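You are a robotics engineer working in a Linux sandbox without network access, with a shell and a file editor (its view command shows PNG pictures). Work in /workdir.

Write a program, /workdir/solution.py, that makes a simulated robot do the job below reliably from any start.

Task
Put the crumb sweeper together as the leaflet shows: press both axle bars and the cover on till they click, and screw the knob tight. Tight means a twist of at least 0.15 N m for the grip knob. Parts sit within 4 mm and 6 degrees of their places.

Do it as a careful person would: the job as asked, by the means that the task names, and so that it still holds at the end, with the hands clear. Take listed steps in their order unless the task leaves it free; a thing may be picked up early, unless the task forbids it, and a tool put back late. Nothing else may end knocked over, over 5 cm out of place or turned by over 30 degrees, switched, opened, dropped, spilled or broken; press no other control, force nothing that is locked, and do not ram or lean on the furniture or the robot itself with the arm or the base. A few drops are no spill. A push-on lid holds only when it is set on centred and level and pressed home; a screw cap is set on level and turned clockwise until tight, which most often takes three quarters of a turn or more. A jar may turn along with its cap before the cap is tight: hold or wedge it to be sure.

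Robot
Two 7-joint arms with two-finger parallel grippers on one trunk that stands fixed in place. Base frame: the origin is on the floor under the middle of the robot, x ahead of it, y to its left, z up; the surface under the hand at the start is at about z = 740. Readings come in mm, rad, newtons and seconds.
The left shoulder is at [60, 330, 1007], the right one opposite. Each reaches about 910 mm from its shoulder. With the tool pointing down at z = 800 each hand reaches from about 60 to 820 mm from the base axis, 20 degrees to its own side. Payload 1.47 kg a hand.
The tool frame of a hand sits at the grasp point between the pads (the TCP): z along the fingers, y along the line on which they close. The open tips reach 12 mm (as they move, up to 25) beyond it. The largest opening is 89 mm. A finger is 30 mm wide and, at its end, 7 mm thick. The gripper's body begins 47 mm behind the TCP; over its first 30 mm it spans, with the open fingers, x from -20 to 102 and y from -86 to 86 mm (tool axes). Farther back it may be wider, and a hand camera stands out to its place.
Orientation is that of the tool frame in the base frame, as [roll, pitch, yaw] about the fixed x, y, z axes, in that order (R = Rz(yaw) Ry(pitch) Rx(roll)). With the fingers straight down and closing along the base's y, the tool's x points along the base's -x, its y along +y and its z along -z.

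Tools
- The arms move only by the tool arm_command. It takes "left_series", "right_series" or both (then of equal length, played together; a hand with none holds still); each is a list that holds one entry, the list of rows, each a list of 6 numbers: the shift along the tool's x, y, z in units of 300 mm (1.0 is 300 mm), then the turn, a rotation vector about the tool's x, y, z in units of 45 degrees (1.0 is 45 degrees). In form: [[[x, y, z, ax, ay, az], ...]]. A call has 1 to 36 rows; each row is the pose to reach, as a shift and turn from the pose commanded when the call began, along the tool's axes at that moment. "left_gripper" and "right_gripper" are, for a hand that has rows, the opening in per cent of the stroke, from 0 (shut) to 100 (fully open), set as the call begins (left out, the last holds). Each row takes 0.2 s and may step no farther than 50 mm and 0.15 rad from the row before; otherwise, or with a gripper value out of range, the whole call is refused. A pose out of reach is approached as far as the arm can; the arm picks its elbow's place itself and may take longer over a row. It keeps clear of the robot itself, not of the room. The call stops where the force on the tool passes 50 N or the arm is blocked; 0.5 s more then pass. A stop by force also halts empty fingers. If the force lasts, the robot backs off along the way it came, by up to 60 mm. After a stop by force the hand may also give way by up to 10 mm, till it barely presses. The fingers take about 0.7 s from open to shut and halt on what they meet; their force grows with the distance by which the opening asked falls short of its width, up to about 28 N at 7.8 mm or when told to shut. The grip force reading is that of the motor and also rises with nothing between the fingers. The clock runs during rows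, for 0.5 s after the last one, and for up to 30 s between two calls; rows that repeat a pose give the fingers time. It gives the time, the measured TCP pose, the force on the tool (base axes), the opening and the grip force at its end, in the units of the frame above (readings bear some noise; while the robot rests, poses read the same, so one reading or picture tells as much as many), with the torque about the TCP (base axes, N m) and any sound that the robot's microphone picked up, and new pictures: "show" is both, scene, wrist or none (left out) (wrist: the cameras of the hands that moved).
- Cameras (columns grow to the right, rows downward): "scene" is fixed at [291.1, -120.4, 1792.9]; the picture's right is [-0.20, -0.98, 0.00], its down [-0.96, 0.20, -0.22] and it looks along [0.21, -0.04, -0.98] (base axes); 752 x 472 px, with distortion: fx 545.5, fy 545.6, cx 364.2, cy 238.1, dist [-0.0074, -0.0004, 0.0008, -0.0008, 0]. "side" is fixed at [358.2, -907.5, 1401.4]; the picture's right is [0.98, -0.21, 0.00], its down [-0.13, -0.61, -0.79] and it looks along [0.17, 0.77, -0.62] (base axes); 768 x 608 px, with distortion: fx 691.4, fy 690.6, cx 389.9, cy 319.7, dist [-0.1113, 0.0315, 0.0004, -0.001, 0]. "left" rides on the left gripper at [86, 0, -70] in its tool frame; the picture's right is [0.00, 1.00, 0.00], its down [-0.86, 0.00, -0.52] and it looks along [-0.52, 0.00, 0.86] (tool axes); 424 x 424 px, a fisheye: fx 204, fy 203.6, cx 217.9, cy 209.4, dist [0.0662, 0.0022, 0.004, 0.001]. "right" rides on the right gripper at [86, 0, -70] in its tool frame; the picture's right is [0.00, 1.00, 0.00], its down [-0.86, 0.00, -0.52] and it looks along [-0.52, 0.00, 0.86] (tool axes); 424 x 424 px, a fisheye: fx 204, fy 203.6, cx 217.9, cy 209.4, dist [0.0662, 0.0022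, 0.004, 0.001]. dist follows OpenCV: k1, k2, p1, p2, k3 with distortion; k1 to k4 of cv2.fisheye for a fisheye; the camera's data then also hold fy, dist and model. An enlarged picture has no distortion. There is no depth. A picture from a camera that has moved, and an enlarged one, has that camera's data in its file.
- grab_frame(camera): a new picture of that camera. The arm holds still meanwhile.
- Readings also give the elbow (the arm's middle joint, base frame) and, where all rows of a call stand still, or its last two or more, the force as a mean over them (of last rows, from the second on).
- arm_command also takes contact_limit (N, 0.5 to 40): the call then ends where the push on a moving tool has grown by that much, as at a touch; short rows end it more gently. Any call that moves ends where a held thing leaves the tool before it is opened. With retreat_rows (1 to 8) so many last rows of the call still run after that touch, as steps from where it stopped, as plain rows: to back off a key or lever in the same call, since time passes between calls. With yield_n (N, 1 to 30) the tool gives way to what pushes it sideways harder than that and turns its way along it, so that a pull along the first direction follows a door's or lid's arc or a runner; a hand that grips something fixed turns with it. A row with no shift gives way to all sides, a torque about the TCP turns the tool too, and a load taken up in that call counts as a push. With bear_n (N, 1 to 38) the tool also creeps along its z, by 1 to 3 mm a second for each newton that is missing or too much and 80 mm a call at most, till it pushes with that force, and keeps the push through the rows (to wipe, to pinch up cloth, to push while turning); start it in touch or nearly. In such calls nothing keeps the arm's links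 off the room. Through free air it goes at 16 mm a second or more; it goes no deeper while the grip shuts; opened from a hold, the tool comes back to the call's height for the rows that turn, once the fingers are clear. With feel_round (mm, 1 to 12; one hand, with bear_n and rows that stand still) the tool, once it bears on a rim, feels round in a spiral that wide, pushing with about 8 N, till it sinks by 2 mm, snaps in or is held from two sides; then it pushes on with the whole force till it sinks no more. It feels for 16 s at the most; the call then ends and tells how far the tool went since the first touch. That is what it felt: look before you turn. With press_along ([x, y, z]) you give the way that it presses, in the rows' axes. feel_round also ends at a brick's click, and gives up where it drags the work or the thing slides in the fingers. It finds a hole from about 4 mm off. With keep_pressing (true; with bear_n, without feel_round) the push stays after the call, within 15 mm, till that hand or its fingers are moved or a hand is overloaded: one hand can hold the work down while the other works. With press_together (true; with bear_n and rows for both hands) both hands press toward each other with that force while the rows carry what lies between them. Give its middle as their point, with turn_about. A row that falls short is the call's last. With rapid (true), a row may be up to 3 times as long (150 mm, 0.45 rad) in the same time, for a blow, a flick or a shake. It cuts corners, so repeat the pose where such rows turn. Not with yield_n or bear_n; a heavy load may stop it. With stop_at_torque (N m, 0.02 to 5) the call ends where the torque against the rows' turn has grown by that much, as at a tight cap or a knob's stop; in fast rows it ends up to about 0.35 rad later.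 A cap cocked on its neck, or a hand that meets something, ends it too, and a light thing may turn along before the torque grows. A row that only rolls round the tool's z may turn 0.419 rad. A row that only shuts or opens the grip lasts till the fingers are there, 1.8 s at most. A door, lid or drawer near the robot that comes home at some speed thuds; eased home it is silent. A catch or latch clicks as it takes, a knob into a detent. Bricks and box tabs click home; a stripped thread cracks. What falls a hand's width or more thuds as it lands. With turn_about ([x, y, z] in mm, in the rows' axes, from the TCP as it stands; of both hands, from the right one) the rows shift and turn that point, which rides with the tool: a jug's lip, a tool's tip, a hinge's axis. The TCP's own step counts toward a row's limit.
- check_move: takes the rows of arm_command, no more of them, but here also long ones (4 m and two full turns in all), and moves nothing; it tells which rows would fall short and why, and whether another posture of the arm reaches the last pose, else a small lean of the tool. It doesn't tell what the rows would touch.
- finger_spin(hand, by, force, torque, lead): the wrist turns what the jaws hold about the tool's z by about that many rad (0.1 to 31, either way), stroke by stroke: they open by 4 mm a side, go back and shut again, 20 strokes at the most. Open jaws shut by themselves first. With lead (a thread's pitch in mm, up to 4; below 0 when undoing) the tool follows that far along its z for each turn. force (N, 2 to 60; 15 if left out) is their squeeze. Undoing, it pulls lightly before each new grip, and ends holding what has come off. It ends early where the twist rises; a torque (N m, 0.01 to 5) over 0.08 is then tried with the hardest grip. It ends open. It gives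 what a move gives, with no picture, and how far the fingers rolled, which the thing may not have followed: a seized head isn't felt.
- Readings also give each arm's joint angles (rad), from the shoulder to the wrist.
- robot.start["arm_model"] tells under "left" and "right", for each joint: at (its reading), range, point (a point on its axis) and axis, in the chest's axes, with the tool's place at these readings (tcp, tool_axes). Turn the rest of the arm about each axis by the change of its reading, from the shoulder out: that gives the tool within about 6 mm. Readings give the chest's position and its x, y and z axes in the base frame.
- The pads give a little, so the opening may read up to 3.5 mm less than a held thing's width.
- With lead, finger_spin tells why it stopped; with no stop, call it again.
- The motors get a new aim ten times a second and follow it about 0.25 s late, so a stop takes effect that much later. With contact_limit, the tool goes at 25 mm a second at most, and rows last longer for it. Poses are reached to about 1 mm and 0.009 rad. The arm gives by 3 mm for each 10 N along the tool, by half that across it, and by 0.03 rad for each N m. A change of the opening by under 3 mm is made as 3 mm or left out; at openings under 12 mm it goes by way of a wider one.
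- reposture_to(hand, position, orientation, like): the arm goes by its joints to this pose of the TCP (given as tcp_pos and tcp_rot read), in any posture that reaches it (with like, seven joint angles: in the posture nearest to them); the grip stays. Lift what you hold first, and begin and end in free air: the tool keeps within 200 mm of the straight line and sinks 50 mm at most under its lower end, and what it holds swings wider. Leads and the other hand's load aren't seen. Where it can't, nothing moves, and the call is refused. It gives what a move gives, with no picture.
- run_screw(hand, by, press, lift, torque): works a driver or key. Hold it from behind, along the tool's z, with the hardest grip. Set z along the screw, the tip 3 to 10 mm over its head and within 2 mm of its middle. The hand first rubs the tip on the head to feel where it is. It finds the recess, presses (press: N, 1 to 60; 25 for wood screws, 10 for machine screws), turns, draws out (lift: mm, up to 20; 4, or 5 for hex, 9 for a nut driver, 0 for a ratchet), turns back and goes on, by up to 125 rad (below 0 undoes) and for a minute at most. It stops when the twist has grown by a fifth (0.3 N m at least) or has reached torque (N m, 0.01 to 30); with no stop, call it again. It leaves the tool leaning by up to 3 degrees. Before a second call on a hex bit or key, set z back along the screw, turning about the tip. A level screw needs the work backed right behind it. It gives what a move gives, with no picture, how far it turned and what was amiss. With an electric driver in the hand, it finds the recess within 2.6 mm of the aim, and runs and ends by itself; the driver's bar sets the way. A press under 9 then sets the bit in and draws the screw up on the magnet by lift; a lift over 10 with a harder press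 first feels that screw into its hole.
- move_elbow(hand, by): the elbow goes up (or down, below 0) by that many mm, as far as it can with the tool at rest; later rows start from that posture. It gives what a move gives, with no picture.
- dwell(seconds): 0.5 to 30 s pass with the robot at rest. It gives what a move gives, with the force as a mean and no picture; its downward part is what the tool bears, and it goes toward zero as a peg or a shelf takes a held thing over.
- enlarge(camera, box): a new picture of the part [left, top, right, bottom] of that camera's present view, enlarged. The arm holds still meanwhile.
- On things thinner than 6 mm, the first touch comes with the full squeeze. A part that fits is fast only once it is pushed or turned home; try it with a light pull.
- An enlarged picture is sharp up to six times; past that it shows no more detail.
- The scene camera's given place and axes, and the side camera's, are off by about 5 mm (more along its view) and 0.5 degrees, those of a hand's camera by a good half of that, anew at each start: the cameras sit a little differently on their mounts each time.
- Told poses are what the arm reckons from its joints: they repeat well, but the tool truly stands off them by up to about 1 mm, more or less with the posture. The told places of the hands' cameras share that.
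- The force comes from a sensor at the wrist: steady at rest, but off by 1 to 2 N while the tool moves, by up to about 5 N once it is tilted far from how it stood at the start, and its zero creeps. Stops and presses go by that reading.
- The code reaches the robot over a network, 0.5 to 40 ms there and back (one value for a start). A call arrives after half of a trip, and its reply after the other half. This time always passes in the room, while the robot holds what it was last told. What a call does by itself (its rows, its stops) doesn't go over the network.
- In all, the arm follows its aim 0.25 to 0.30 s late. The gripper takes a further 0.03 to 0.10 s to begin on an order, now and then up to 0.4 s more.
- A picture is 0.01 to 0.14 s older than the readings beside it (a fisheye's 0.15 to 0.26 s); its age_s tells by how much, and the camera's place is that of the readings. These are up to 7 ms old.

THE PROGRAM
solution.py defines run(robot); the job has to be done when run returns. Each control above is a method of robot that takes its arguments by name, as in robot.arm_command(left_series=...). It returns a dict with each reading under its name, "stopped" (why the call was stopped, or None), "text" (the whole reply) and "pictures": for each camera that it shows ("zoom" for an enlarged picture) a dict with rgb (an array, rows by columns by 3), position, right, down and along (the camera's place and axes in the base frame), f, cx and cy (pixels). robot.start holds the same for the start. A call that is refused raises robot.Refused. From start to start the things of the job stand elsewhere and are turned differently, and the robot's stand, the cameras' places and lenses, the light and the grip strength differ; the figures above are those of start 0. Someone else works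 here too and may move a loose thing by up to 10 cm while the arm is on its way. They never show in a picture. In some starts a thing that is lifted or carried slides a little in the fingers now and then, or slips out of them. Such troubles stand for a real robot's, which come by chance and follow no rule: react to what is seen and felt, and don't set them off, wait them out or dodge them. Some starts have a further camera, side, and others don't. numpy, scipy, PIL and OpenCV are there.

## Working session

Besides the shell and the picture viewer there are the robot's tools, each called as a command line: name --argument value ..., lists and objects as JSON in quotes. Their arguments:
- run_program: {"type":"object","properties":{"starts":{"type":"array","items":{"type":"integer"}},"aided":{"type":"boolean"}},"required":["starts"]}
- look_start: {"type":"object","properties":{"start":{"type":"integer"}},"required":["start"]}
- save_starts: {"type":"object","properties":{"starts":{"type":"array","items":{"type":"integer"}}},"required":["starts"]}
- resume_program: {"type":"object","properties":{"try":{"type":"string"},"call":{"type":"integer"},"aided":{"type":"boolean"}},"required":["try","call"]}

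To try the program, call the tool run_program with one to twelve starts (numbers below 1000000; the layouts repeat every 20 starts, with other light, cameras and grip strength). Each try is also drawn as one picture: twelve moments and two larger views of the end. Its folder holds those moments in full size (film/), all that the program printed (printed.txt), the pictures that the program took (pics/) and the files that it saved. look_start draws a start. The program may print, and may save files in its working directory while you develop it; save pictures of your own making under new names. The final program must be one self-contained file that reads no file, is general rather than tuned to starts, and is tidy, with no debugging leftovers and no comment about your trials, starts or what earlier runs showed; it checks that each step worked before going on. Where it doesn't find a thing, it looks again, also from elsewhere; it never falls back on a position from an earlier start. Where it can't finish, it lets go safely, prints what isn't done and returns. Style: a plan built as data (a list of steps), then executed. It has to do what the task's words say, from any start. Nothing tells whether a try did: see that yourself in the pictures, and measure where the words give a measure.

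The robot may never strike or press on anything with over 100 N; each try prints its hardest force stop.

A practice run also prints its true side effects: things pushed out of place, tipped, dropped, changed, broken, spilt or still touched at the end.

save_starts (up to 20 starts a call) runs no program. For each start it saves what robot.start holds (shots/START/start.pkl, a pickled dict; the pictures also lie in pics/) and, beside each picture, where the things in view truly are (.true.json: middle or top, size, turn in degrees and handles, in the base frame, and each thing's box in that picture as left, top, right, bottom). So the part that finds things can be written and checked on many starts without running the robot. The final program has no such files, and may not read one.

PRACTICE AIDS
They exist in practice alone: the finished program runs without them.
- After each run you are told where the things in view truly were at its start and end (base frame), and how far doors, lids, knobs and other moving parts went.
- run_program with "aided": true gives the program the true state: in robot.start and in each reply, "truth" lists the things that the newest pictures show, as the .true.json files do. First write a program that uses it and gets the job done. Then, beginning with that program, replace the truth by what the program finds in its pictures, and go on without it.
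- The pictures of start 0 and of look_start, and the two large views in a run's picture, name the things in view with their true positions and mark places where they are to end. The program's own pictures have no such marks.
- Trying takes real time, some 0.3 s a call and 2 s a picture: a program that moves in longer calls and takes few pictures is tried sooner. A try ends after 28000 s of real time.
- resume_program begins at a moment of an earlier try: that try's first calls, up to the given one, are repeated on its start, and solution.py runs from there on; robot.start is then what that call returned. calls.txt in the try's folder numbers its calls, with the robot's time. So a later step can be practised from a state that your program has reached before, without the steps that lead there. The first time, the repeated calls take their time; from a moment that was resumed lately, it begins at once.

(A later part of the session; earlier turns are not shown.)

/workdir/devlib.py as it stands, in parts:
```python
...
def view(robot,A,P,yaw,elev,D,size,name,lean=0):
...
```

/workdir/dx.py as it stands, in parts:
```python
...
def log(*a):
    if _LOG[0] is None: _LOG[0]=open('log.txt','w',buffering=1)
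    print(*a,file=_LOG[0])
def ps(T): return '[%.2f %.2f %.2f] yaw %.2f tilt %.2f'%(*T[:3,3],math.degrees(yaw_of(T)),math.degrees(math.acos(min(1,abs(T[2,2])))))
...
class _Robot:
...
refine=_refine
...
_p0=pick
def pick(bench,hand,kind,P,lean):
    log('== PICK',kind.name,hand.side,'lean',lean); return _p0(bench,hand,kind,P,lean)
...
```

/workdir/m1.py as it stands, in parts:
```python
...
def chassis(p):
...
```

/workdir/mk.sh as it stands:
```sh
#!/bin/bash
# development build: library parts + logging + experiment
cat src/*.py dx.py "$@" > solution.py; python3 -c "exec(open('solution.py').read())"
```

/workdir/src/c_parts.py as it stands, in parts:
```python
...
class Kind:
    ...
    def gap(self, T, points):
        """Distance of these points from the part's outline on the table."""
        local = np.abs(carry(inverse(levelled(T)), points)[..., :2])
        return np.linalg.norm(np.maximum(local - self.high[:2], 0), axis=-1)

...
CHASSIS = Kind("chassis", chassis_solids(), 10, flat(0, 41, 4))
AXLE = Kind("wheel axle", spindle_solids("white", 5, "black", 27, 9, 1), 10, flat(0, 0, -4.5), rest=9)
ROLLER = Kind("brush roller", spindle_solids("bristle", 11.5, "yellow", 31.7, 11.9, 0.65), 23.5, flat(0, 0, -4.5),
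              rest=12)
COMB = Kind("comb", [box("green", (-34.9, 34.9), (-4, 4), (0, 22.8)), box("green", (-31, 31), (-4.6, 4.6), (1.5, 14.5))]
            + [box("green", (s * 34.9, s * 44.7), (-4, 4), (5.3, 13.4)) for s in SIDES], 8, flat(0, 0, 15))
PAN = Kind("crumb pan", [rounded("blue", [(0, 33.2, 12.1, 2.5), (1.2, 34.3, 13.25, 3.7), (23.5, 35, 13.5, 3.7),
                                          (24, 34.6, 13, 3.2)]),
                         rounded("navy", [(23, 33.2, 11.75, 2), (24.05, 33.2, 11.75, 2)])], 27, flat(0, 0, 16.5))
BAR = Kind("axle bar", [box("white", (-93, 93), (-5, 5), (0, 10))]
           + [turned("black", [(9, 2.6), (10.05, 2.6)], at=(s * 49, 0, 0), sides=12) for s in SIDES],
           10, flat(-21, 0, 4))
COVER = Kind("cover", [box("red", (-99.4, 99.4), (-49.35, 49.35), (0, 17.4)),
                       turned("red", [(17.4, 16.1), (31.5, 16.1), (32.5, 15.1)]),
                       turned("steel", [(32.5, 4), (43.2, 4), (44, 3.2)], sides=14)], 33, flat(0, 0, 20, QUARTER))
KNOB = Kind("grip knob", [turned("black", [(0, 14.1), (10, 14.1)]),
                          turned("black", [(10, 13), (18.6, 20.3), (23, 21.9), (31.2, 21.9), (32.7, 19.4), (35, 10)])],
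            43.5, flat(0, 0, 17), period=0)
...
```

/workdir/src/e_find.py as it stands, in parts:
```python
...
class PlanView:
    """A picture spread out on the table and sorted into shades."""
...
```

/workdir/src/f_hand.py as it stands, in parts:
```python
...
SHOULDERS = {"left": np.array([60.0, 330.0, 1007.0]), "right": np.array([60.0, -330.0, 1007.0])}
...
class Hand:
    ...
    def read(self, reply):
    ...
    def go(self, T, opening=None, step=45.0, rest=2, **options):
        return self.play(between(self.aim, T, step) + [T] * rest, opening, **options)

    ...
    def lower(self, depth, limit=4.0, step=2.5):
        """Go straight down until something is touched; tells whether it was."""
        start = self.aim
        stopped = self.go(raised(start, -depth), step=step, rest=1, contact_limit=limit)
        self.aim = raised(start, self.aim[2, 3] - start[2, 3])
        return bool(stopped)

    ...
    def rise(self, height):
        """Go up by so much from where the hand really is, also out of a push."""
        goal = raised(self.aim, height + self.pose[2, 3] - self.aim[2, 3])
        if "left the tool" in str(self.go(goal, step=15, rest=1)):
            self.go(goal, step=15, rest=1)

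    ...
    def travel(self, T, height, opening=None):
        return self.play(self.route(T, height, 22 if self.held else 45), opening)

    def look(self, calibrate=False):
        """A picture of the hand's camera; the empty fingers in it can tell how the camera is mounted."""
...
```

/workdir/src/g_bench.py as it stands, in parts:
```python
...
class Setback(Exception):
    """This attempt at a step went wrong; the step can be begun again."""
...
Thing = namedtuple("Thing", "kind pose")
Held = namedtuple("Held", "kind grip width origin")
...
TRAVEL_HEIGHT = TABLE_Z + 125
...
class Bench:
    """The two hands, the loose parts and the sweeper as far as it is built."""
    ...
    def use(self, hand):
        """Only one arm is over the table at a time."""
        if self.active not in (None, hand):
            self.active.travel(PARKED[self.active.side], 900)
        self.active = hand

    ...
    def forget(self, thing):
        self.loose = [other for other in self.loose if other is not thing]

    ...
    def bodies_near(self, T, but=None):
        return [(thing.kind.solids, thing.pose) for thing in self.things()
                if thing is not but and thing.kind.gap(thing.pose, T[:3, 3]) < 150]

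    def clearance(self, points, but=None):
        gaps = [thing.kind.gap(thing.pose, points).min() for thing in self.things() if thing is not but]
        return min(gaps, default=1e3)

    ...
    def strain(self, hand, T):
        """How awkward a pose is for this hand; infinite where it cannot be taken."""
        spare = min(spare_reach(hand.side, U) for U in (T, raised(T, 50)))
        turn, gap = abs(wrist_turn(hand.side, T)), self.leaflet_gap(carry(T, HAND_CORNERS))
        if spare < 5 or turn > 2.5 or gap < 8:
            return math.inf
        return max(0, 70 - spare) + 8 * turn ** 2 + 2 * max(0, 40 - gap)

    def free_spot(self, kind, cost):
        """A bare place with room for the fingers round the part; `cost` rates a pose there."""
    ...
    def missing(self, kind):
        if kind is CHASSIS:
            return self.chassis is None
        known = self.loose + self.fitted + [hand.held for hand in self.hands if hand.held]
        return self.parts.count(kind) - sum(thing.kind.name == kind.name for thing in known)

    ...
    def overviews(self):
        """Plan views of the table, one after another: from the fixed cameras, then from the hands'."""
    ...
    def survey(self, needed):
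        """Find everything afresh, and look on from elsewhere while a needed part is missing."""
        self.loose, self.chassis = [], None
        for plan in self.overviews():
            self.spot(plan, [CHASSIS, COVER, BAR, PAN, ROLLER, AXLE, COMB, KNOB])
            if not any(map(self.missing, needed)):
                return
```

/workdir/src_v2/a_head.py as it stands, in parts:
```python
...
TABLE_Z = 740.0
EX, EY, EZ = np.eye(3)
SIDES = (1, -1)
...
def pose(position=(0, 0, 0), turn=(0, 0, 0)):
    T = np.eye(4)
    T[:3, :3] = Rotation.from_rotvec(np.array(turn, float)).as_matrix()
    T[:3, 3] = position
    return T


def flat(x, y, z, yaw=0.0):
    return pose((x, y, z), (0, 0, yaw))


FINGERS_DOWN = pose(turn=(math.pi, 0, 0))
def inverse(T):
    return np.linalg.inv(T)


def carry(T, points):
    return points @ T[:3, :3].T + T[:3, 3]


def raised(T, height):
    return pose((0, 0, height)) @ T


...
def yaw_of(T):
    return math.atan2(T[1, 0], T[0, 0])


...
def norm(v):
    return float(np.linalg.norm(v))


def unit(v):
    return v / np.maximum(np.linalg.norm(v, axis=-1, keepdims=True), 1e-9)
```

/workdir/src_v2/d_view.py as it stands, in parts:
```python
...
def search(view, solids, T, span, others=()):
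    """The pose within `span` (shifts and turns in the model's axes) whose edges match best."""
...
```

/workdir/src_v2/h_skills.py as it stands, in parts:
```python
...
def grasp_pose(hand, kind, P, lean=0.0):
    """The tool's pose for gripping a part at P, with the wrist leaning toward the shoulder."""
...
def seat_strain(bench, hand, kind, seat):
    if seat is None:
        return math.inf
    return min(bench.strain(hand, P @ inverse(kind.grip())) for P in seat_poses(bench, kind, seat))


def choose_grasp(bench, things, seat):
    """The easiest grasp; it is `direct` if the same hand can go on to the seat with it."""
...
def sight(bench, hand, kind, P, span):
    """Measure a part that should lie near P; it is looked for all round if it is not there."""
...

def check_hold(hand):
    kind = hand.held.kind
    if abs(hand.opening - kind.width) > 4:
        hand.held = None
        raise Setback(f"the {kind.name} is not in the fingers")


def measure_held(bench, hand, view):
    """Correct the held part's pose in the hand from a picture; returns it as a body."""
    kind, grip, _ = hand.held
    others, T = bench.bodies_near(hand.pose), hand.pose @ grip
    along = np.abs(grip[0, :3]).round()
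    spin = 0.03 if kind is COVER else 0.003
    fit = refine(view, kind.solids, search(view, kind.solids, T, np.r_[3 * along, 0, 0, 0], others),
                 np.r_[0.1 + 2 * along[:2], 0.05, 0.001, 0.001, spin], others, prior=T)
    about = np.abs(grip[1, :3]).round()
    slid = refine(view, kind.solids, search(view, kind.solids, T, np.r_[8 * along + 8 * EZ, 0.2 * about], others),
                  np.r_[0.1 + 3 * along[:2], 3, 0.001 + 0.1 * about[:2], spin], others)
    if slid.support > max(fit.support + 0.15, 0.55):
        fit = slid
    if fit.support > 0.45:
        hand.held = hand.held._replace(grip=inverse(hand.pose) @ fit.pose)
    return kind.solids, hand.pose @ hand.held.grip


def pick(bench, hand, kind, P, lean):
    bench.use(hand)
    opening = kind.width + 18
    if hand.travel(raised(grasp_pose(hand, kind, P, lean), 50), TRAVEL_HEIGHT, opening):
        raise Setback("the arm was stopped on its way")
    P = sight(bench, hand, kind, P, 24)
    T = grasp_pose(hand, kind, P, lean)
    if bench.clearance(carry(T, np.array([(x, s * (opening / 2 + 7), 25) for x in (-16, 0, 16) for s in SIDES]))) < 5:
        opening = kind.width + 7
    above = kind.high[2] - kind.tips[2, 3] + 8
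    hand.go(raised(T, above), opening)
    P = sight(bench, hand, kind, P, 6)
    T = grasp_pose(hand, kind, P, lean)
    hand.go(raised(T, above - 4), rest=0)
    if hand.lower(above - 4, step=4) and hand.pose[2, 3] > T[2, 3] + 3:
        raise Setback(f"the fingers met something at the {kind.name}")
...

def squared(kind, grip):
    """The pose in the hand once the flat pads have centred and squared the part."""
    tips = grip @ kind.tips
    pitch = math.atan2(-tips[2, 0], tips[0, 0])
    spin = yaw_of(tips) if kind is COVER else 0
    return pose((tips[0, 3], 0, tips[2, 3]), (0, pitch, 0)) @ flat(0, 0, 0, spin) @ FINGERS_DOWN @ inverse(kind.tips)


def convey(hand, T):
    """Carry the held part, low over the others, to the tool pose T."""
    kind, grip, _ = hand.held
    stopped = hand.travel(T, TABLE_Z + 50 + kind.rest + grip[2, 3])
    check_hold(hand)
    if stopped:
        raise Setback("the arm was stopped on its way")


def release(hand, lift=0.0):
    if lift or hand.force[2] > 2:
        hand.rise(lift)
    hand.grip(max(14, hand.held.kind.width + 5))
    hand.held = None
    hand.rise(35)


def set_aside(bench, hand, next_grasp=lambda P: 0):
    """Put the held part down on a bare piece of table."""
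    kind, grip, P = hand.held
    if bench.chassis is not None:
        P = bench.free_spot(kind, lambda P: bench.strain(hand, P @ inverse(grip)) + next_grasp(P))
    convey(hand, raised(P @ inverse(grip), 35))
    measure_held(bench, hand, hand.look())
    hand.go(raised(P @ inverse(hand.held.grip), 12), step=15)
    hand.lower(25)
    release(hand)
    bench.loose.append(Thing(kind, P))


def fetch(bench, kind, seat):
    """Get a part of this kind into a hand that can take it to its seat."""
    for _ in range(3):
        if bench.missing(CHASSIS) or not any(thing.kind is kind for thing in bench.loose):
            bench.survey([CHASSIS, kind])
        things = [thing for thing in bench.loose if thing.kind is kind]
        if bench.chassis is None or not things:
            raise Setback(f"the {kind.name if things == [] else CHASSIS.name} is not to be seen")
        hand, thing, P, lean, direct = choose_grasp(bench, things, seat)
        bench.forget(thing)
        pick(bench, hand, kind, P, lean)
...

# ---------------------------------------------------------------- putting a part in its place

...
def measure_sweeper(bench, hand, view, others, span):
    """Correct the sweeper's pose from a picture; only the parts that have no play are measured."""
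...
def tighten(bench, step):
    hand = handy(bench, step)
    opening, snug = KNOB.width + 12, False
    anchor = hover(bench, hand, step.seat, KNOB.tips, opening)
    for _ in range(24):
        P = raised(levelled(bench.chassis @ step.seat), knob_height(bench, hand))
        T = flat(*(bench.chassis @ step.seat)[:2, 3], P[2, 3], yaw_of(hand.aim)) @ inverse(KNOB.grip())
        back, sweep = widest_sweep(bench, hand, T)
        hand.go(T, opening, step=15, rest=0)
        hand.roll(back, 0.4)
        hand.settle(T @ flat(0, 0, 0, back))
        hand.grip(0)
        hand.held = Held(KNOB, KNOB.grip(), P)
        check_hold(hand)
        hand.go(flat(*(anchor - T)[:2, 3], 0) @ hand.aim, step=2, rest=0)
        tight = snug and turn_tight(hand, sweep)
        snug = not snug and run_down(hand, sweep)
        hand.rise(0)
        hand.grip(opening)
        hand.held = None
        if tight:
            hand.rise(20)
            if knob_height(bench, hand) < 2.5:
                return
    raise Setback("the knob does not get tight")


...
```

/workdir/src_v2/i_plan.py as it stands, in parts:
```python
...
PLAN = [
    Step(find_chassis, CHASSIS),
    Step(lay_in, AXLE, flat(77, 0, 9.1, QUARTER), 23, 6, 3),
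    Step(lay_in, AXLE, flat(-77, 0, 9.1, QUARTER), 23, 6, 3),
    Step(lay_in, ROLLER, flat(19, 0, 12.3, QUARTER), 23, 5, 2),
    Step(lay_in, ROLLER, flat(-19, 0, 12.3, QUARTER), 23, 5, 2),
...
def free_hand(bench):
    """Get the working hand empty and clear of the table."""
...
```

```bash
cd /workdir && cat > ed.py <<'EOF'
def sub(p,old,new,count=1):
    p='/workdir/src/'+p; s=open(p).read(); assert old in s,(p,old); open(p,'w').write(s.replace(old,new,count))
def span(p,a,b,new):
    p='/workdir/src/'+p; s=open(p).read(); i=s.index(a); j=s.index(b,i) if b else len(s); open(p,'w').write(s[:i]+new+s[j:])
EOF
python3 - <<'EOF'
from ed import *
span('h_skills.py','def check_hold(hand):','def squared(','''def check_hold(hand):
    """A part that slips is either gone or hangs lower, by a piece of another width."""
    kind, grip, width, origin = hand.held
    if abs(hand.opening - width) > 3:
        hand.held = Held(kind, pose(15 * EZ) @ grip, hand.opening, origin) if hand.opening > 2 else None
        raise Setback(f"the {kind.name} has slipped")


def measure_held(bench, hand, view):
    """See how far the held part has sunk, or a bar has swung, in the fingers; returns it as a body."""
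    kind, others, T = hand.held.kind, bench.bodies_near(hand.pose), hand.pose @ hand.held.grip
    swing, spin = 0.12 * (kind is BAR), 0.03 if kind is COVER else 0.003
    rough = search(view, kind.solids, raised(T, -3), (0, 0, 4, 0, swing, 0), others)
    fit = refine(view, kind.solids, rough, np.array([0.15, 0.15, 2, 0.001, 0.001 + swing / 4, spin]), others)
    if fit.support > 0.4:
        hand.held = hand.held._replace(grip=inverse(hand.pose) @ fit.pose)
    return kind.solids, hand.pose @ hand.held.grip


def approach(bench, hand, T, opening):
    bench.use(hand)
    if hand.travel(T, TRAVEL_HEIGHT, opening):
        raise Setback("the arm was stopped on its way")


def narrow_enough(bench, kind, T):
    """The opening with which the fingers go round a part, but not onto its neighbours."""
    tips = np.array([(x, s * (kind.width / 2 + 16), 25) for x in (-16, 0, 16) for s in SIDES])
    return kind.width + (18 if bench.clearance(carry(T, tips)) > 5 and kind.width < 60 else 8)


def grasp(hand, kind, P, T):
    """From over a part at P, go down to the tool pose T, grip and lift it."""
    opening = hand.opening
    if hand.lower(hand.aim[2, 3] - T[2, 3], step=4) and hand.pose[2, 3] > T[2, 3] + 3:
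        raise Setback(f"the fingers met something at the {kind.name}")
    hand.grip(0)
    if abs(hand.opening - kind.width) > 4:
        hand.grip(opening)
        raise Setback(f"the fingers have missed the {kind.name}")
    hand.held = Held(kind, squared(kind, inverse(hand.pose) @ P), hand.opening, P)
    hand.go(raised(hand.aim, 20), step=10)
    check_hold(hand)


def pick(bench, hand, kind, P, lean=0.0):
    approach(bench, hand, raised(grasp_pose(hand, kind, P, lean), 50), min(kind.width + 18, 80))
    P = sight(bench, hand, kind, P, 24)
    T, above = grasp_pose(hand, kind, P, lean), kind.high[2] - kind.tips[2, 3] + 8
    hand.go(raised(T, above), narrow_enough(bench, kind, T))
    P = sight(bench, hand, kind, P, 6)
    T = grasp_pose(hand, kind, P, lean)
    hand.go(raised(T, above - 4), rest=0)
    grasp(hand, kind, P, T)


''')
span('h_skills.py','def convey(hand, T):','# ---------------------------------------------------------------- putting a part in','''def convey(hand, T):
    """Carry the held part, low over the others, to the tool pose T."""
    kind, P = hand.held.kind, hand.pose @ hand.held.grip
    underside = min(carry(P, solid.corners)[:, 2].min() for solid in kind.solids)
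    stopped = hand.travel(T, TABLE_Z + 52 + hand.pose[2, 3] - underside)
    check_hold(hand)
    if stopped:
        raise Setback("the arm was stopped on its way")


def release(hand, lift=0.0):
    if lift or hand.force[2] > 2:
        hand.rise(lift)
    hand.grip(max(14, hand.opening + 6))
    hand.held = None
    hand.rise(35)


def set_down(hand, P):
    """Put the held part down by touch at P."""
    convey(hand, raised(P @ inverse(hand.held.grip), 25))
    hand.lower(50)
    check_hold(hand)
    release(hand)


def set_aside(bench, hand, next_grasp=lambda P: 0):
    """Put the held part down on a bare piece of table, else where it came from; returns it."""
    kind, grip, _, P = hand.held
    if bench.chassis is not None:
        P = bench.free_spot(kind, lambda P: bench.strain(hand, P @ inverse(grip)) + next_grasp(P))
    set_down(hand, P)
    return Thing(kind, P)


def fetch(bench, kind, seat):
    """Get a part of this kind into a hand that can take it to its seat."""
    for _ in range(3):
        if bench.missing(CHASSIS) or bench.missing(kind) and not recover(bench, kind):
            bench.survey([CHASSIS, kind])
        things = [thing for thing in bench.loose if thing.kind is kind]
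        if bench.chassis is None or not things:
            raise Setback(f"the {kind.name if things == [] else CHASSIS.name} is not to be seen")
        hand, thing, P, lean, direct = choose_grasp(bench, things, seat)
        bench.forget(thing)
        pick(bench, hand, kind, P, lean)
        if direct:
            return hand
        taker = min(bench.hands, key=lambda other: seat_strain(bench, other, kind, seat))
        bench.loose.append(set_aside(bench, hand, lambda P: min(
            bench.strain(taker, grasp_pose(taker, kind, P @ turn)) for turn in kind.turns())))
    raise Setback(f"no hand gets the {kind.name} to its place")


''')
sub('h_skills.py','hand.held = Held(KNOB, KNOB.grip(), P)','hand.held = Held(KNOB, KNOB.grip(), KNOB.width, P)')
open('src/h_strays.py','w').write('''
# ---------------------------------------------------------------- a part that has been dropped

def look_round(bench, kind, spot):
    """Look at a patch from both sides; returns the hand, the views and the part's rough pose."""
    turns = [flat(*spot[:2, 3], TABLE_Z + 45, yaw_of(spot)) @ turn @ FINGERS_DOWN for turn in kind.turns()]
    hand, T = min(itertools.product(bench.hands, turns), key=lambda option: bench.strain(*option))
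    if bench.strain(hand, T) == math.inf:
        return None
    views, rays, planes = [], [], []
    for side in SIDES:
        approach(bench, hand, T @ flat(-40, 60 * side, -85), 40)
        views.append(hand.look(calibrate=True))
        if bench.sweeper.gap(bench.chassis, spot[:3, 3]) < 60:
            measure_sweeper(bench, hand, views[-1], [], 20)
        patches = PlanView(views[-1]).patches(kind, bench.bodies_near(spot), 4)
        patch = min(patches, key=lambda patch: norm((patch - spot)[:2, 3]), default=None)
        if patch is None or norm((patch - spot)[:2, 3]) > 60:
            return None
        rays.append(unit(patch[:3, 3] - views[-1].eye))
        planes.append(np.cross(rays[-1], patch[:3, 0]))
    depths = np.linalg.lstsq(np.c_[rays[0], -rays[1]], views[1].eye - views[0].eye, rcond=None)[0]
    middle = np.mean([view.eye + depth * ray for view, depth, ray in zip(views, depths, rays)], 0)
    x, y, z = unit(np.cross(*planes))
    return hand, views, flat(*middle, math.atan2(y, x)) @ pose(turn=(0, -math.asin(z), 0))


def recover(bench, kind):
    return False
''')
EOF
cat > e5.py <<'EOF'

# data collection: tip parts over on the table / drop them on the assembly, then look round
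import random
def drop_and_look(robot,bench,step,mode,rnd,tag):
    kind=step.kind
    bench.parts=bench.parts
    things=[t for t in bench.loose if t.kind is kind]
    hand,thing,P,lean,direct=choose_grasp(bench,things,step.seat)
    if lean: return
    bench.forget(thing); pick(bench,hand,kind,P,lean)
    grip=hand.held.grip
    if mode=='tip':
        Q=bench.free_spot(kind,lambda P:bench.strain(hand,P@inverse(grip)))
        T=raised(Q@inverse(grip),45); convey(hand,T)
        s=1 if (T[:3,1]@(T[:3,3]-SHOULDERS[hand.side]))<0 else -1
        c=(T@grip)[:3,3]
        hand.go(pose(c,s*1.05*T[:3,0])@pose(-c)@T)
    else:
        Q=bench.chassis@flat(rnd.uniform(-85,85),rnd.uniform(-50,50),0,0)
        Q=min([Q@flat(0,0,55 if kind is not KNOB else 70,yaw_of(step.seat)+rnd.uniform(-.5,.5))@t for t in kind.turns()],key=lambda U:bench.strain(hand,U@inverse(grip)))
        if bench.strain(hand,Q@inverse(grip))==math.inf: Q=raised(P,40)
        convey(hand,Q@inverse(grip))
    hand.grip(kind.width+25); hand.held=None; hand.rise(40)
    log('DROPPED',tag,kind.name,mode)
    plan=next(bench.overviews())
    spots=[p for p in plan.patches(kind,[(t.kind.solids,t.pose) for t in bench.things()],10) if abs(p[0,3]-500)<280 and abs(p[1,3]+40)<440]
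    log('PATCHES',[ps(p) for p in spots])
    for spot in spots[:2]:
        n=_N[0]; r=look_round(bench,kind,spot)
        if r:
            truth=[t for t in robot.truth if NAME[kind] in t['name']]
            log('ROUGH',ps(r[2]),[(t['centre'],t['yaw'],t['tilt'],t['foot_top_z']) for t in truth])
            pickle.dump(dict(kind=kind.name,mode=mode,rough=r[2],truth=truth,calls=(n,_N[0])),open('s%s.pkl'%tag,'wb')); break
NAME={AXLE:'wheel',ROLLER:'roller',COMB:'comb',PAN:'pan',BAR:'bar',COVER:'cover',KNOB:'knob'}
def run(robot):
    robot=_Robot(robot)
    placing=[s for s in PLAN if s.action in (lay_in,start_thread)]
    bench=Bench(robot,[s.kind for s in placing]); bench.survey([CHASSIS])
    seed=int(abs(bench.chassis[0,3]*1000)); rnd=random.Random(seed)
    k=rnd.choice([0,1,2,3,4,5,6,7])
    try:
        for s in placing[:k]:
            for _ in range(2):
                try: s.action(bench,s); break
                except Setback: free_hand(bench)
    except Exception as e: log('ERR',e)
    rest=placing[k:]; first=rest[0]; done={first.kind}; todo=[(first,'on')]
    for s in rest[1:]:
        if s.kind not in done:
            done.add(s.kind)
            if s.kind in (COMB,PAN,BAR,KNOB): todo.append((s,'tip'))
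            elif s.kind is COVER: last=(s,'on')
    for i,(s,mode) in enumerate(todo+[last]):
        try: drop_and_look(robot,bench,s,mode,rnd,i)
        except (Setback,robot.Refused,ValueError) as e: log('ERR',e); bench.active and free_hand(bench)
    bench.use(None)
EOF
python3 - <<'EOF'
p='/workdir/dx.py'; s=open(p).read()
s=s.replace("def pick(bench,hand,kind,P,lean):","def pick(bench,hand,kind,P,lean=0):")
open(p,'w').write(s)
EOF
./mk.sh e5.py && ls src
```

```text
a_head.py
b_solid.py
c_parts.py
d_view.py
e_find.py
f_hand.py
g_bench.py
h_skills.py
h_strays.py
i_plan.py
```

run_program --starts '[0,2,4,5,7,9,13,15]' --aided true

```text
start 0: the program ran to its end; ended at 326 s after 204 calls; force stops 0; side effects: none; picture: runs/018_start0/film.png
truly, at the start (base frame, mm): sweeper chassis middle [493.0, -165.0, 754.0], turned -91.0 degrees; wheel axle middle [690.0, 103.0, 749.0], turned -71.0 degrees; brush roller middle [585.0, -147.0, 752.0], turned 24.0 degrees; crumb pan middle [665.0, -32.0, 752.0], turned 97.0 degrees; wheel axle middle [425.0, 76.0, 749.0], turned 136.0 degrees; brush roller middle [350.0, -64.0, 752.0], turned 148.0 degrees; crumb pan middle [471.0, -18.0, 752.0], turned 61.0 degrees; brush comb middle [436.0, 179.0, 751.0], turned 179.0 degrees; axle bar middle [397.0, -250.0, 745.0], turned -95.0 degrees; axle bar middle [673.0, -215.0, 745.0], turned -84.0 degrees; sweeper cover middle [571.0, -444.0, 762.0], turned 131.0 degrees; grip knob middle [332.0, -155.0, 757.0], turned 62.0 degrees; leaflet middle [862.0, -192.0, 873.0], turned -89.0 degrees
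truly, at the end (base frame, mm): sweeper chassis middle [492.0, -166.0, 754.0], turned -91.0 degrees; wheel axle middle [490.0, -242.0, 749.0], turned -91.0 degrees; brush roller middle [493.0, -185.0, 752.0], turned 89.0 degrees; crumb pan middle [492.0, -215.0, 755.0], turned 89.0 degrees; wheel axle middle [494.0, -88.0, 749.0], turned -91.0 degrees; brush roller middle [492.0, -146.0, 752.0], turned -91.0 degrees; crumb pan middle [493.0, -116.0, 755.0], turned 89.0 degrees; brush comb middle [493.0, -166.0, 758.0], turned 89.0 degrees; axle bar middle [470.0, -254.0, 769.0], turned -101.0 degrees; axle bar middle [673.0, -215.0, 745.0], turned -84.0 degrees; sweeper cover middle [491.0, -216.0, 790.0], turned 77.0 degrees; grip knob middle [424.0, 37.0, 757.0], turned 69.0 degrees; toothpick pot middle [380.0, 665.0, 770.0], turned -90.0 degrees; soy sauce cruet middle [420.0, 750.0, 783.0], turned -90.0 degrees; white dish middle [585.0, 595.0, 748.0], turned -90.0 degrees; vinegar cruet middle [510.0, 745.0, 783.0], turned -90.0 degrees
solution.py:551: RuntimeWarning: overflow encountered in multiply
  odd = self.maps[shade].astype(np.uint8) * (cv2.distanceTransform(1 - known, cv2.DIST_L2, 3) * PLAN_STEP > margin)

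start 2: the program ran to its end; ended at 230 s after 117 calls; force stops 0; side effects: none; picture: runs/018_start2/film.png
truly, at the start (base frame, mm): sweeper chassis middle [495.0, 13.0, 754.0], turned -88.0 degrees; wheel axle middle [615.0, -41.0, 749.0], turned -54.0 degrees; brush roller middle [348.0, 329.0, 752.0], turned -109.0 degrees; crumb pan middle [631.0, 275.0, 752.0], turned -97.0 degrees; wheel axle middle [353.0, 255.0, 749.0], turned -118.0 degrees; brush roller middle [632.0, 43.0, 752.0], turned 85.0 degrees; crumb pan middle [461.0, 224.0, 752.0], turned -24.0 degrees; brush comb middle [444.0, 320.0, 751.0], turned 159.0 degrees; axle bar middle [289.0, 39.0, 745.0], turned -82.0 degrees; axle bar middle [343.0, 35.0, 745.0], turned -96.0 degrees; sweeper cover middle [498.0, -217.0, 762.0], turned 173.0 degrees; grip knob middle [323.0, -193.0, 757.0], turned -155.0 degrees; leaflet middle [802.0, 39.0, 873.0], turned -93.0 degrees
truly, at the end (base frame, mm): sweeper chassis middle [495.0, 13.0, 754.0], turned -88.0 degrees; wheel axle middle [615.0, -41.0, 749.0], turned -54.0 degrees; brush roller middle [348.0, 329.0, 752.0], turned -109.0 degrees; crumb pan middle [631.0, 275.0, 752.0], turned -97.0 degrees; wheel axle middle [515.0, 29.0, 758.0], turned 85.0 degrees; brush roller middle [632.0, 43.0, 752.0], turned 85.0 degrees; crumb pan middle [460.0, 192.0, 752.0], turned -86.0 degrees; brush comb middle [559.0, 121.0, 744.0], turned -99.0 degrees; axle bar middle [483.0, 143.0, 745.0], turned 2.0 degrees; axle bar middle [343.0, 35.0, 745.0], turned -96.0 degrees; sweeper cover middle [498.0, 89.0, 784.0], turned -63.0 degrees; grip knob middle [455.0, 307.0, 757.0], turned 128.0 degrees; tasting cup middle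 [355.0, -790.0, 757.0], turned -90.0 degrees; funnel lid middle [445.0, -800.0, 748.0], turned -90.0 degrees; filter disc middle [540.0, -805.0, 767.0], turned -90.0 degrees; toothpick pot middle [380.0, 865.0, 770.0], turned -90.0 degrees
solution.py:551: RuntimeWarning: overflow encountered in multiply
  odd = self.maps[shade].astype(np.uint8) * (cv2.distanceTransform(1 - known, cv2.DIST_L2, 3) * PLAN_STEP > margin)

start 4: the program ran to its end; ended at 327 s after 198 calls; force stops 0; side effects: none; picture: runs/018_start4/film.png
truly, at the start (base frame, mm): sweeper chassis middle [506.0, -28.0, 754.0], turned -111.0 degrees; wheel axle middle [482.0, 149.0, 749.0], turned -10.0 degrees; brush roller middle [370.0, -216.0, 752.0], turned 159.0 degrees; crumb pan middle [695.0, 201.0, 752.0], turned 34.0 degrees; wheel axle middle [385.0, 251.0, 749.0], turned -20.0 degrees; brush roller middle [557.0, 235.0, 752.0], turned 84.0 degrees; crumb pan middle [625.0, 126.0, 752.0], turned -17.0 degrees; brush comb middle [507.0, 356.0, 751.0], turned 50.0 degrees; axle bar middle [346.0, 13.0, 745.0], turned 93.0 degrees; axle bar middle [394.0, -20.0, 745.0], turned -81.0 degrees; sweeper cover middle [495.0, -358.0, 762.0], turned 102.0 degrees; grip knob middle [637.0, -88.0, 757.0], turned 135.0 degrees; leaflet middle [834.0, -68.0, 873.0], turned -91.0 degrees
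truly, at the end (base frame, mm): sweeper chassis middle [508.0, -27.0, 754.0], turned -111.0 degrees; wheel axle middle [536.0, 45.0, 749.0], turned -111.0 degrees; brush roller middle [514.0, -8.0, 752.0], turned 69.0 degrees; crumb pan middle [491.0, -72.0, 755.0], turned 69.0 degrees; wheel axle middle [480.0, -99.0, 749.0], turned -111.0 degrees; brush roller middle [500.0, -45.0, 752.0], turned 69.0 degrees; crumb pan middle [526.0, 19.0, 755.0], turned 70.0 degrees; brush comb middle [508.0, -27.0, 758.0], turned 69.0 degrees; axle bar middle [346.0, 13.0, 745.0], turned 93.0 degrees; axle bar middle [491.0, -154.0, 761.0], turned -93.0 degrees; sweeper cover middle [455.0, -48.0, 777.0], turned 84.0 degrees; grip knob middle [455.0, 126.0, 757.0], turned 136.0 degrees; toothpick pot middle [430.0, 815.0, 770.0], turned -90.0 degrees; tasting cup middle [405.0, -840.0, 757.0], turned -90.0 degrees; white dish middle [635.0, 745.0, 748.0], turned -90.0 degrees; soy sauce cruet middle [470.0, 900.0, 783.0], turned -90.0 degrees
solution.py:551: RuntimeWarning: overflow encountered in multiply
  odd = self.maps[shade].astype(np.uint8) * (cv2.distanceTransform(1 - known, cv2.DIST_L2, 3) * PLAN_STEP > margin)

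start 5: the program ran to its end; ended at 323 s after 184 calls; force stops 0; side effects: none; picture: runs/018_start5/film.png
truly, at the start (base frame, mm): sweeper chassis middle [540.0, -150.0, 754.0], turned -90.0 degrees; wheel axle middle [425.0, -53.0, 749.0], turned -162.0 degrees; brush roller middle [412.0, -196.0, 752.0], turned -28.0 degrees; crumb pan middle [662.0, 58.0, 752.0], turned 103.0 degrees; wheel axle middle [616.0, 157.0, 749.0], turned -86.0 degrees; brush roller middle [368.0, 63.0, 752.0], turned 67.0 degrees; crumb pan middle [590.0, 36.0, 752.0], turned 6.0 degrees; brush comb middle [410.0, 176.0, 751.0], turned -127.0 degrees; axle bar middle [654.0, -145.0, 745.0], turned -108.0 degrees; axle bar middle [499.0, 77.0, 745.0], turned 102.0 degrees; sweeper cover middle [658.0, -438.0, 762.0], turned -92.0 degrees; grip knob middle [553.0, -412.0, 757.0], turned -174.0 degrees; leaflet middle [863.0, -59.0, 873.0], turned -98.0 degrees
truly, at the end (base frame, mm): sweeper chassis middle [542.0, -149.0, 754.0], turned -89.0 degrees; wheel axle middle [543.0, -226.0, 749.0], turned 91.0 degrees; brush roller middle [542.0, -129.0, 752.0], turned -89.0 degrees; crumb pan middle [662.0, 58.0, 752.0], turned 103.0 degrees; wheel axle middle [541.0, -72.0, 749.0], turned -89.0 degrees; brush roller middle [543.0, -168.0, 752.0], turned 91.0 degrees; crumb pan middle [581.0, -78.0, 773.0], turned -150.0 degrees; brush comb middle [542.0, -148.0, 758.0], turned 91.0 degrees; axle bar middle [389.0, -9.0, 745.0], turned -133.0 degrees; axle bar middle [499.0, 77.0, 745.0], turned 102.0 degrees; sweeper cover middle [568.0, -198.0, 786.0], turned -118.0 degrees; grip knob middle [413.0, -90.0, 757.0], turned 126.0 degrees; toothpick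 pot middle [430.0, 715.0, 770.0], turned -90.0 degrees; soy sauce cruet middle [470.0, 800.0, 783.0], turned -90.0 degrees; white dish middle [635.0, 645.0, 748.0], turned -90.0 degrees; vinegar cruet middle [560.0, 795.0, 783.0], turned -90.0 degrees
solution.py:551: RuntimeWarning: overflow encountered in multiply
  odd = self.maps[shade].astype(np.uint8) * (cv2.distanceTransform(1 - known, cv2.DIST_L2, 3) * PLAN_STEP > margin)

start 7: the program ran to its end; ended at 292 s after 175 calls; force stops 0; side effects: none; picture: runs/018_start7/film.png
truly, at the start (base frame, mm): sweeper chassis middle [510.0, 27.0, 754.0], turned 180.0 degrees; wheel axle middle [386.0, 189.0, 749.0], turned -126.0 degrees; brush roller middle [593.0, 123.0, 752.0], turned -90.0 degrees; crumb pan middle [690.0, 283.0, 752.0], turned -25.0 degrees; wheel axle middle [581.0, 251.0, 749.0], turned -52.0 degrees; brush roller middle [439.0, 368.0, 752.0], turned -141.0 degrees; crumb pan middle [571.0, -81.0, 752.0], turned 45.0 degrees; brush comb middle [566.0, 378.0, 751.0], turned 53.0 degrees; axle bar middle [377.0, -17.0, 745.0], turned -89.0 degrees; axle bar middle [319.0, 10.0, 745.0], turned -90.0 degrees; sweeper cover middle [589.0, -239.0, 762.0], turned 157.0 degrees; grip knob middle [340.0, -212.0, 757.0], turned 92.0 degrees
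truly, at the end (base frame, mm): sweeper chassis middle [512.0, 25.0, 754.0], turned -180.0 degrees; wheel axle middle [588.0, 25.0, 749.0], turned -180.0 degrees; brush roller middle [531.0, 26.0, 752.0], turned -180.0 degrees; crumb pan middle [690.0, 283.0, 752.0], turned -25.0 degrees; wheel axle middle [435.0, 26.0, 749.0], turned -180.0 degrees; brush roller middle [492.0, 26.0, 752.0], turned -180.0 degrees; crumb pan middle [574.0, 47.0, 771.0], turned 1.0 degrees; brush comb middle [512.0, 25.0, 757.0], turned 0.0 degrees; axle bar middle [377.0, -17.0, 745.0], turned -88.0 degrees; axle bar middle [541.0, -85.0, 745.0], turned 179.0 degrees; sweeper cover middle [420.0, 1.0, 778.0], turned 153.0 degrees; grip knob middle [458.0, -124.0, 757.0], turned 97.0 degrees; tasting cup middle [355.0, -790.0, 757.0], turned -90.0 degrees; funnel lid middle [445.0, -800.0, 748.0], turned -90.0 degrees; filter disc middle [540.0, -805.0, 767.0], turned -90.0 degrees; toothpick pot middle [380.0, 865.0, 770.0], turned -90.0 degrees
solution.py:551: RuntimeWarning: overflow encountered in multiply
  odd = self.maps[shade].astype(np.uint8) * (cv2.distanceTransform(1 - known, cv2.DIST_L2, 3) * PLAN_STEP > margin)

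start 9: the program ran to its end; ended at 302 s after 175 calls; force stops 0; side effects: none; picture: runs/018_start9/film.png
truly, at the start (base frame, mm): sweeper chassis middle [428.0, -85.0, 754.0], turned -97.0 degrees; wheel axle middle [406.0, 315.0, 749.0], turned -138.0 degrees; brush roller middle [584.0, -73.0, 752.0], turned -58.0 degrees; crumb pan middle [583.0, 293.0, 752.0], turned -59.0 degrees; wheel axle middle [343.0, 94.0, 749.0], turned 160.0 degrees; brush roller middle [477.0, 141.0, 752.0], turned 10.0 degrees; crumb pan middle [568.0, 159.0, 752.0], turned -83.0 degrees; brush comb middle [409.0, 132.0, 751.0], turned -167.0 degrees; axle bar middle [339.0, -83.0, 745.0], turned -83.0 degrees; axle bar middle [278.0, -13.0, 745.0], turned 93.0 degrees; sweeper cover middle [511.0, -363.0, 762.0], turned 61.0 degrees; grip knob middle [563.0, -191.0, 757.0], turned -95.0 degrees
truly, at the end (base frame, mm): sweeper chassis middle [430.0, -85.0, 754.0], turned -97.0 degrees; wheel axle middle [421.0, -162.0, 749.0], turned -97.0 degrees; brush roller middle [428.0, -104.0, 752.0], turned -97.0 degrees; crumb pan middle [583.0, 293.0, 752.0], turned -59.0 degrees; wheel axle middle [439.0, -9.0, 749.0], turned 83.0 degrees; brush roller middle [434.0, -67.0, 752.0], turned 83.0 degrees; crumb pan middle [427.0, 86.0, 752.0], turned -139.0 degrees; brush comb middle [524.0, -25.0, 754.0], turned -8.0 degrees; axle bar middle [511.0, 53.0, 745.0], turned -43.0 degrees; axle bar middle [278.0, -13.0, 745.0], turned 93.0 degrees; sweeper cover middle [455.0, -64.0, 780.0], turned 47.0 degrees; grip knob middle [487.0, 103.0, 763.0], turned -66.0 degrees; white dish middle [535.0, 745.0, 748.0], turned -90.0 degrees; toothpick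 pot middle [330.0, 815.0, 770.0], turned -90.0 degrees; tasting cup middle [305.0, -840.0, 757.0], turned -90.0 degrees; funnel lid middle [395.0, -850.0, 748.0], turned -90.0 degrees
solution.py:551: RuntimeWarning: overflow encountered in multiply
  odd = self.maps[shade].astype(np.uint8) * (cv2.distanceTransform(1 - known, cv2.DIST_L2, 3) * PLAN_STEP > margin)

start 13: the program ran to its end; ended at 290 s after 173 calls; force stops 0; side effects: none; picture: runs/018_start13/film.png
truly, at the start (base frame, mm): sweeper chassis middle [525.0, -20.0, 754.0], turned -84.0 degrees; wheel axle middle [516.0, 130.0, 749.0], turned 91.0 degrees; brush roller middle [648.0, -29.0, 752.0], turned -113.0 degrees; crumb pan middle [523.0, 317.0, 752.0], turned 47.0 degrees; wheel axle middle [460.0, 164.0, 749.0], turned 89.0 degrees; brush roller middle [674.0, 162.0, 752.0], turned -76.0 degrees; crumb pan middle [672.0, 66.0, 752.0], turned 143.0 degrees; brush comb middle [684.0, 265.0, 751.0], turned 171.0 degrees; axle bar middle [441.0, -92.0, 745.0], turned -86.0 degrees; axle bar middle [387.0, 8.0, 745.0], turned -94.0 degrees; sweeper cover middle [626.0, -331.0, 762.0], turned 103.0 degrees; grip knob middle [419.0, -238.0, 757.0], turned 25.0 degrees; leaflet middle [836.0, -189.0, 873.0], turned -91.0 degrees
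truly, at the end (base frame, mm): sweeper chassis middle [526.0, -20.0, 754.0], turned -84.0 degrees; wheel axle middle [535.0, -97.0, 749.0], turned 96.0 degrees; brush roller middle [720.0, -123.0, 752.0], turned -16.0 degrees; crumb pan middle [478.0, 149.0, 752.0], turned 96.0 degrees; wheel axle middle [518.0, 56.0, 749.0], turned 96.0 degrees; brush roller middle [523.0, -1.0, 752.0], turned -84.0 degrees; crumb pan middle [672.0, 66.0, 752.0], turned 143.0 degrees; brush comb middle [482.0, 117.0, 744.0], turned -85.0 degrees; axle bar middle [454.0, 166.0, 745.0], turned 9.0 degrees; axle bar middle [387.0, 8.0, 745.0], turned -94.0 degrees; sweeper cover middle [590.0, -82.0, 775.0], turned 115.0 degrees; grip knob middle [430.0, -149.0, 757.0], turned 33.0 degrees; toothpick pot middle [430.0, 815.0, 770.0], turned -90.0 degrees; tasting cup middle [405.0, -840.0, 757.0], turned -90.0 degrees; white dish middle [635.0, 745.0, 748.0], turned -90.0 degrees
solution.py:551: RuntimeWarning: overflow encountered in multiply
  odd = self.maps[shade].astype(np.uint8) * (cv2.distanceTransform(1 - known, cv2.DIST_L2, 3) * PLAN_STEP > margin)

start 15: the program ran to its end; ended at 281 s after 151 calls; force stops 0; side effects: none; picture: runs/018_start15/film.png
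truly, at the start (base frame, mm): sweeper chassis middle [481.0, -105.0, 754.0], turned -91.0 degrees; wheel axle middle [399.0, 52.0, 749.0], turned 26.0 degrees; brush roller middle [658.0, 142.0, 752.0], turned -18.0 degrees; crumb pan middle [604.0, 39.0, 752.0], turned -6.0 degrees; wheel axle middle [555.0, 136.0, 749.0], turned 141.0 degrees; brush roller middle [309.0, 65.0, 752.0], turned -10.0 degrees; crumb pan middle [642.0, -88.0, 752.0], turned -98.0 degrees; brush comb middle [467.0, 179.0, 751.0], turned 159.0 degrees; axle bar middle [399.0, -131.0, 745.0], turned -93.0 degrees; axle bar middle [331.0, -180.0, 745.0], turned -90.0 degrees; sweeper cover middle [559.0, -360.0, 762.0], turned -24.0 degrees; grip knob middle [637.0, -191.0, 757.0], turned 107.0 degrees
truly, at the end (base frame, mm): sweeper chassis middle [482.0, -104.0, 754.0], turned -91.0 degrees; wheel axle middle [483.0, -27.0, 749.0], turned 89.0 degrees; brush roller middle [658.0, 142.0, 752.0], turned -18.0 degrees; crumb pan middle [426.0, 34.0, 752.0], turned -59.0 degrees; wheel axle middle [481.0, -181.0, 749.0], turned 89.0 degrees; brush roller middle [486.0, -169.0, 766.0], turned 90.0 degrees; crumb pan middle [642.0, -88.0, 752.0], turned -98.0 degrees; brush comb middle [358.0, 79.0, 744.0], turned -43.0 degrees; axle bar middle [372.0, 68.0, 745.0], turned -131.0 degrees; axle bar middle [331.0, -180.0, 745.0], turned -90.0 degrees; sweeper cover middle [481.0, -132.0, 784.0], turned -101.0 degrees; grip knob middle [402.0, 64.0, 757.0], turned 134.0 degrees; toothpick pot middle [380.0, 715.0, 770.0], turned -90.0 degrees; white dish middle [585.0, 645.0, 748.0], turned -90.0 degrees; soy sauce cruet middle [420.0, 800.0, 783.0], turned -90.0 degrees; vinegar cruet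 middle [510.0, 795.0, 783.0], turned -90.0 degrees
solution.py:551: RuntimeWarning: overflow encountered in multiply
  odd = self.maps[shade].astype(np.uint8) * (cv2.distanceTransform(1 - known, cv2.DIST_L2, 3) * PLAN_STEP > margin)
```

```bash
cd /workdir; ls; wc -l src/*.py src_v2/*.py; cat mk.sh; cat ed.py
```

```text
cal.pkl
devlib.py
dv.py
dx.py
e1.py
e1_old.py
e2.py
e3.py
e4.py
e5.py
ed.py
m1.py
m10.py
m11.py
m12.py
m13.py
m14.py
m15.py
m16.py
m17.py
m18.py
m19.py
m2.py
m20.py
m21.py
m22.py
m23.py
m24.py
m25.py
m26.py
m3.py
m4.py
m5.py
m6.py
m7.py
m8.py
m9.py
mk.sh
mont.py
mount9.pkl
ortho.py
pfit.py
pics
runs
shots
sm.py
solution.py
src
src_v1
src_v2
start0
tl.py
v
    73 src/a_head.py
   111 src/b_solid.py
   113 src/c_parts.py
   165 src/d_view.py
   126 src/e_find.py
   154 src/f_hand.py
   138 src/g_bench.py
   381 src/h_skills.py
    29 src/h_strays.py
    68 src/i_plan.py
    73 src_v2/a_head.py
   111 src_v2/b_solid.py
    97 src_v2/c_parts.py
   165 src_v2/d_view.py
   110 src_v2/e_find.py
   154 src_v2/f_hand.py
   132 src_v2/g_bench.py
   369 src_v2/h_skills.py
    68 src_v2/i_plan.py
  2637 total
#!/bin/bash
# development build: library parts + logging + experiment
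cat src/*.py dx.py "$@" > solution.py; python3 -c "exec(open('solution.py').read())"
def sub(p,old,new,count=1):
    p='/workdir/src/'+p; s=open(p).read(); assert old in s,(p,old); open(p,'w').write(s.replace(old,new,count))
def span(p,a,b,new):
    p='/workdir/src/'+p; s=open(p).read(); i=s.index(a); j=s.index(b,i) if b else len(s); open(p,'w').write(s[:i]+new+s[j:])
```

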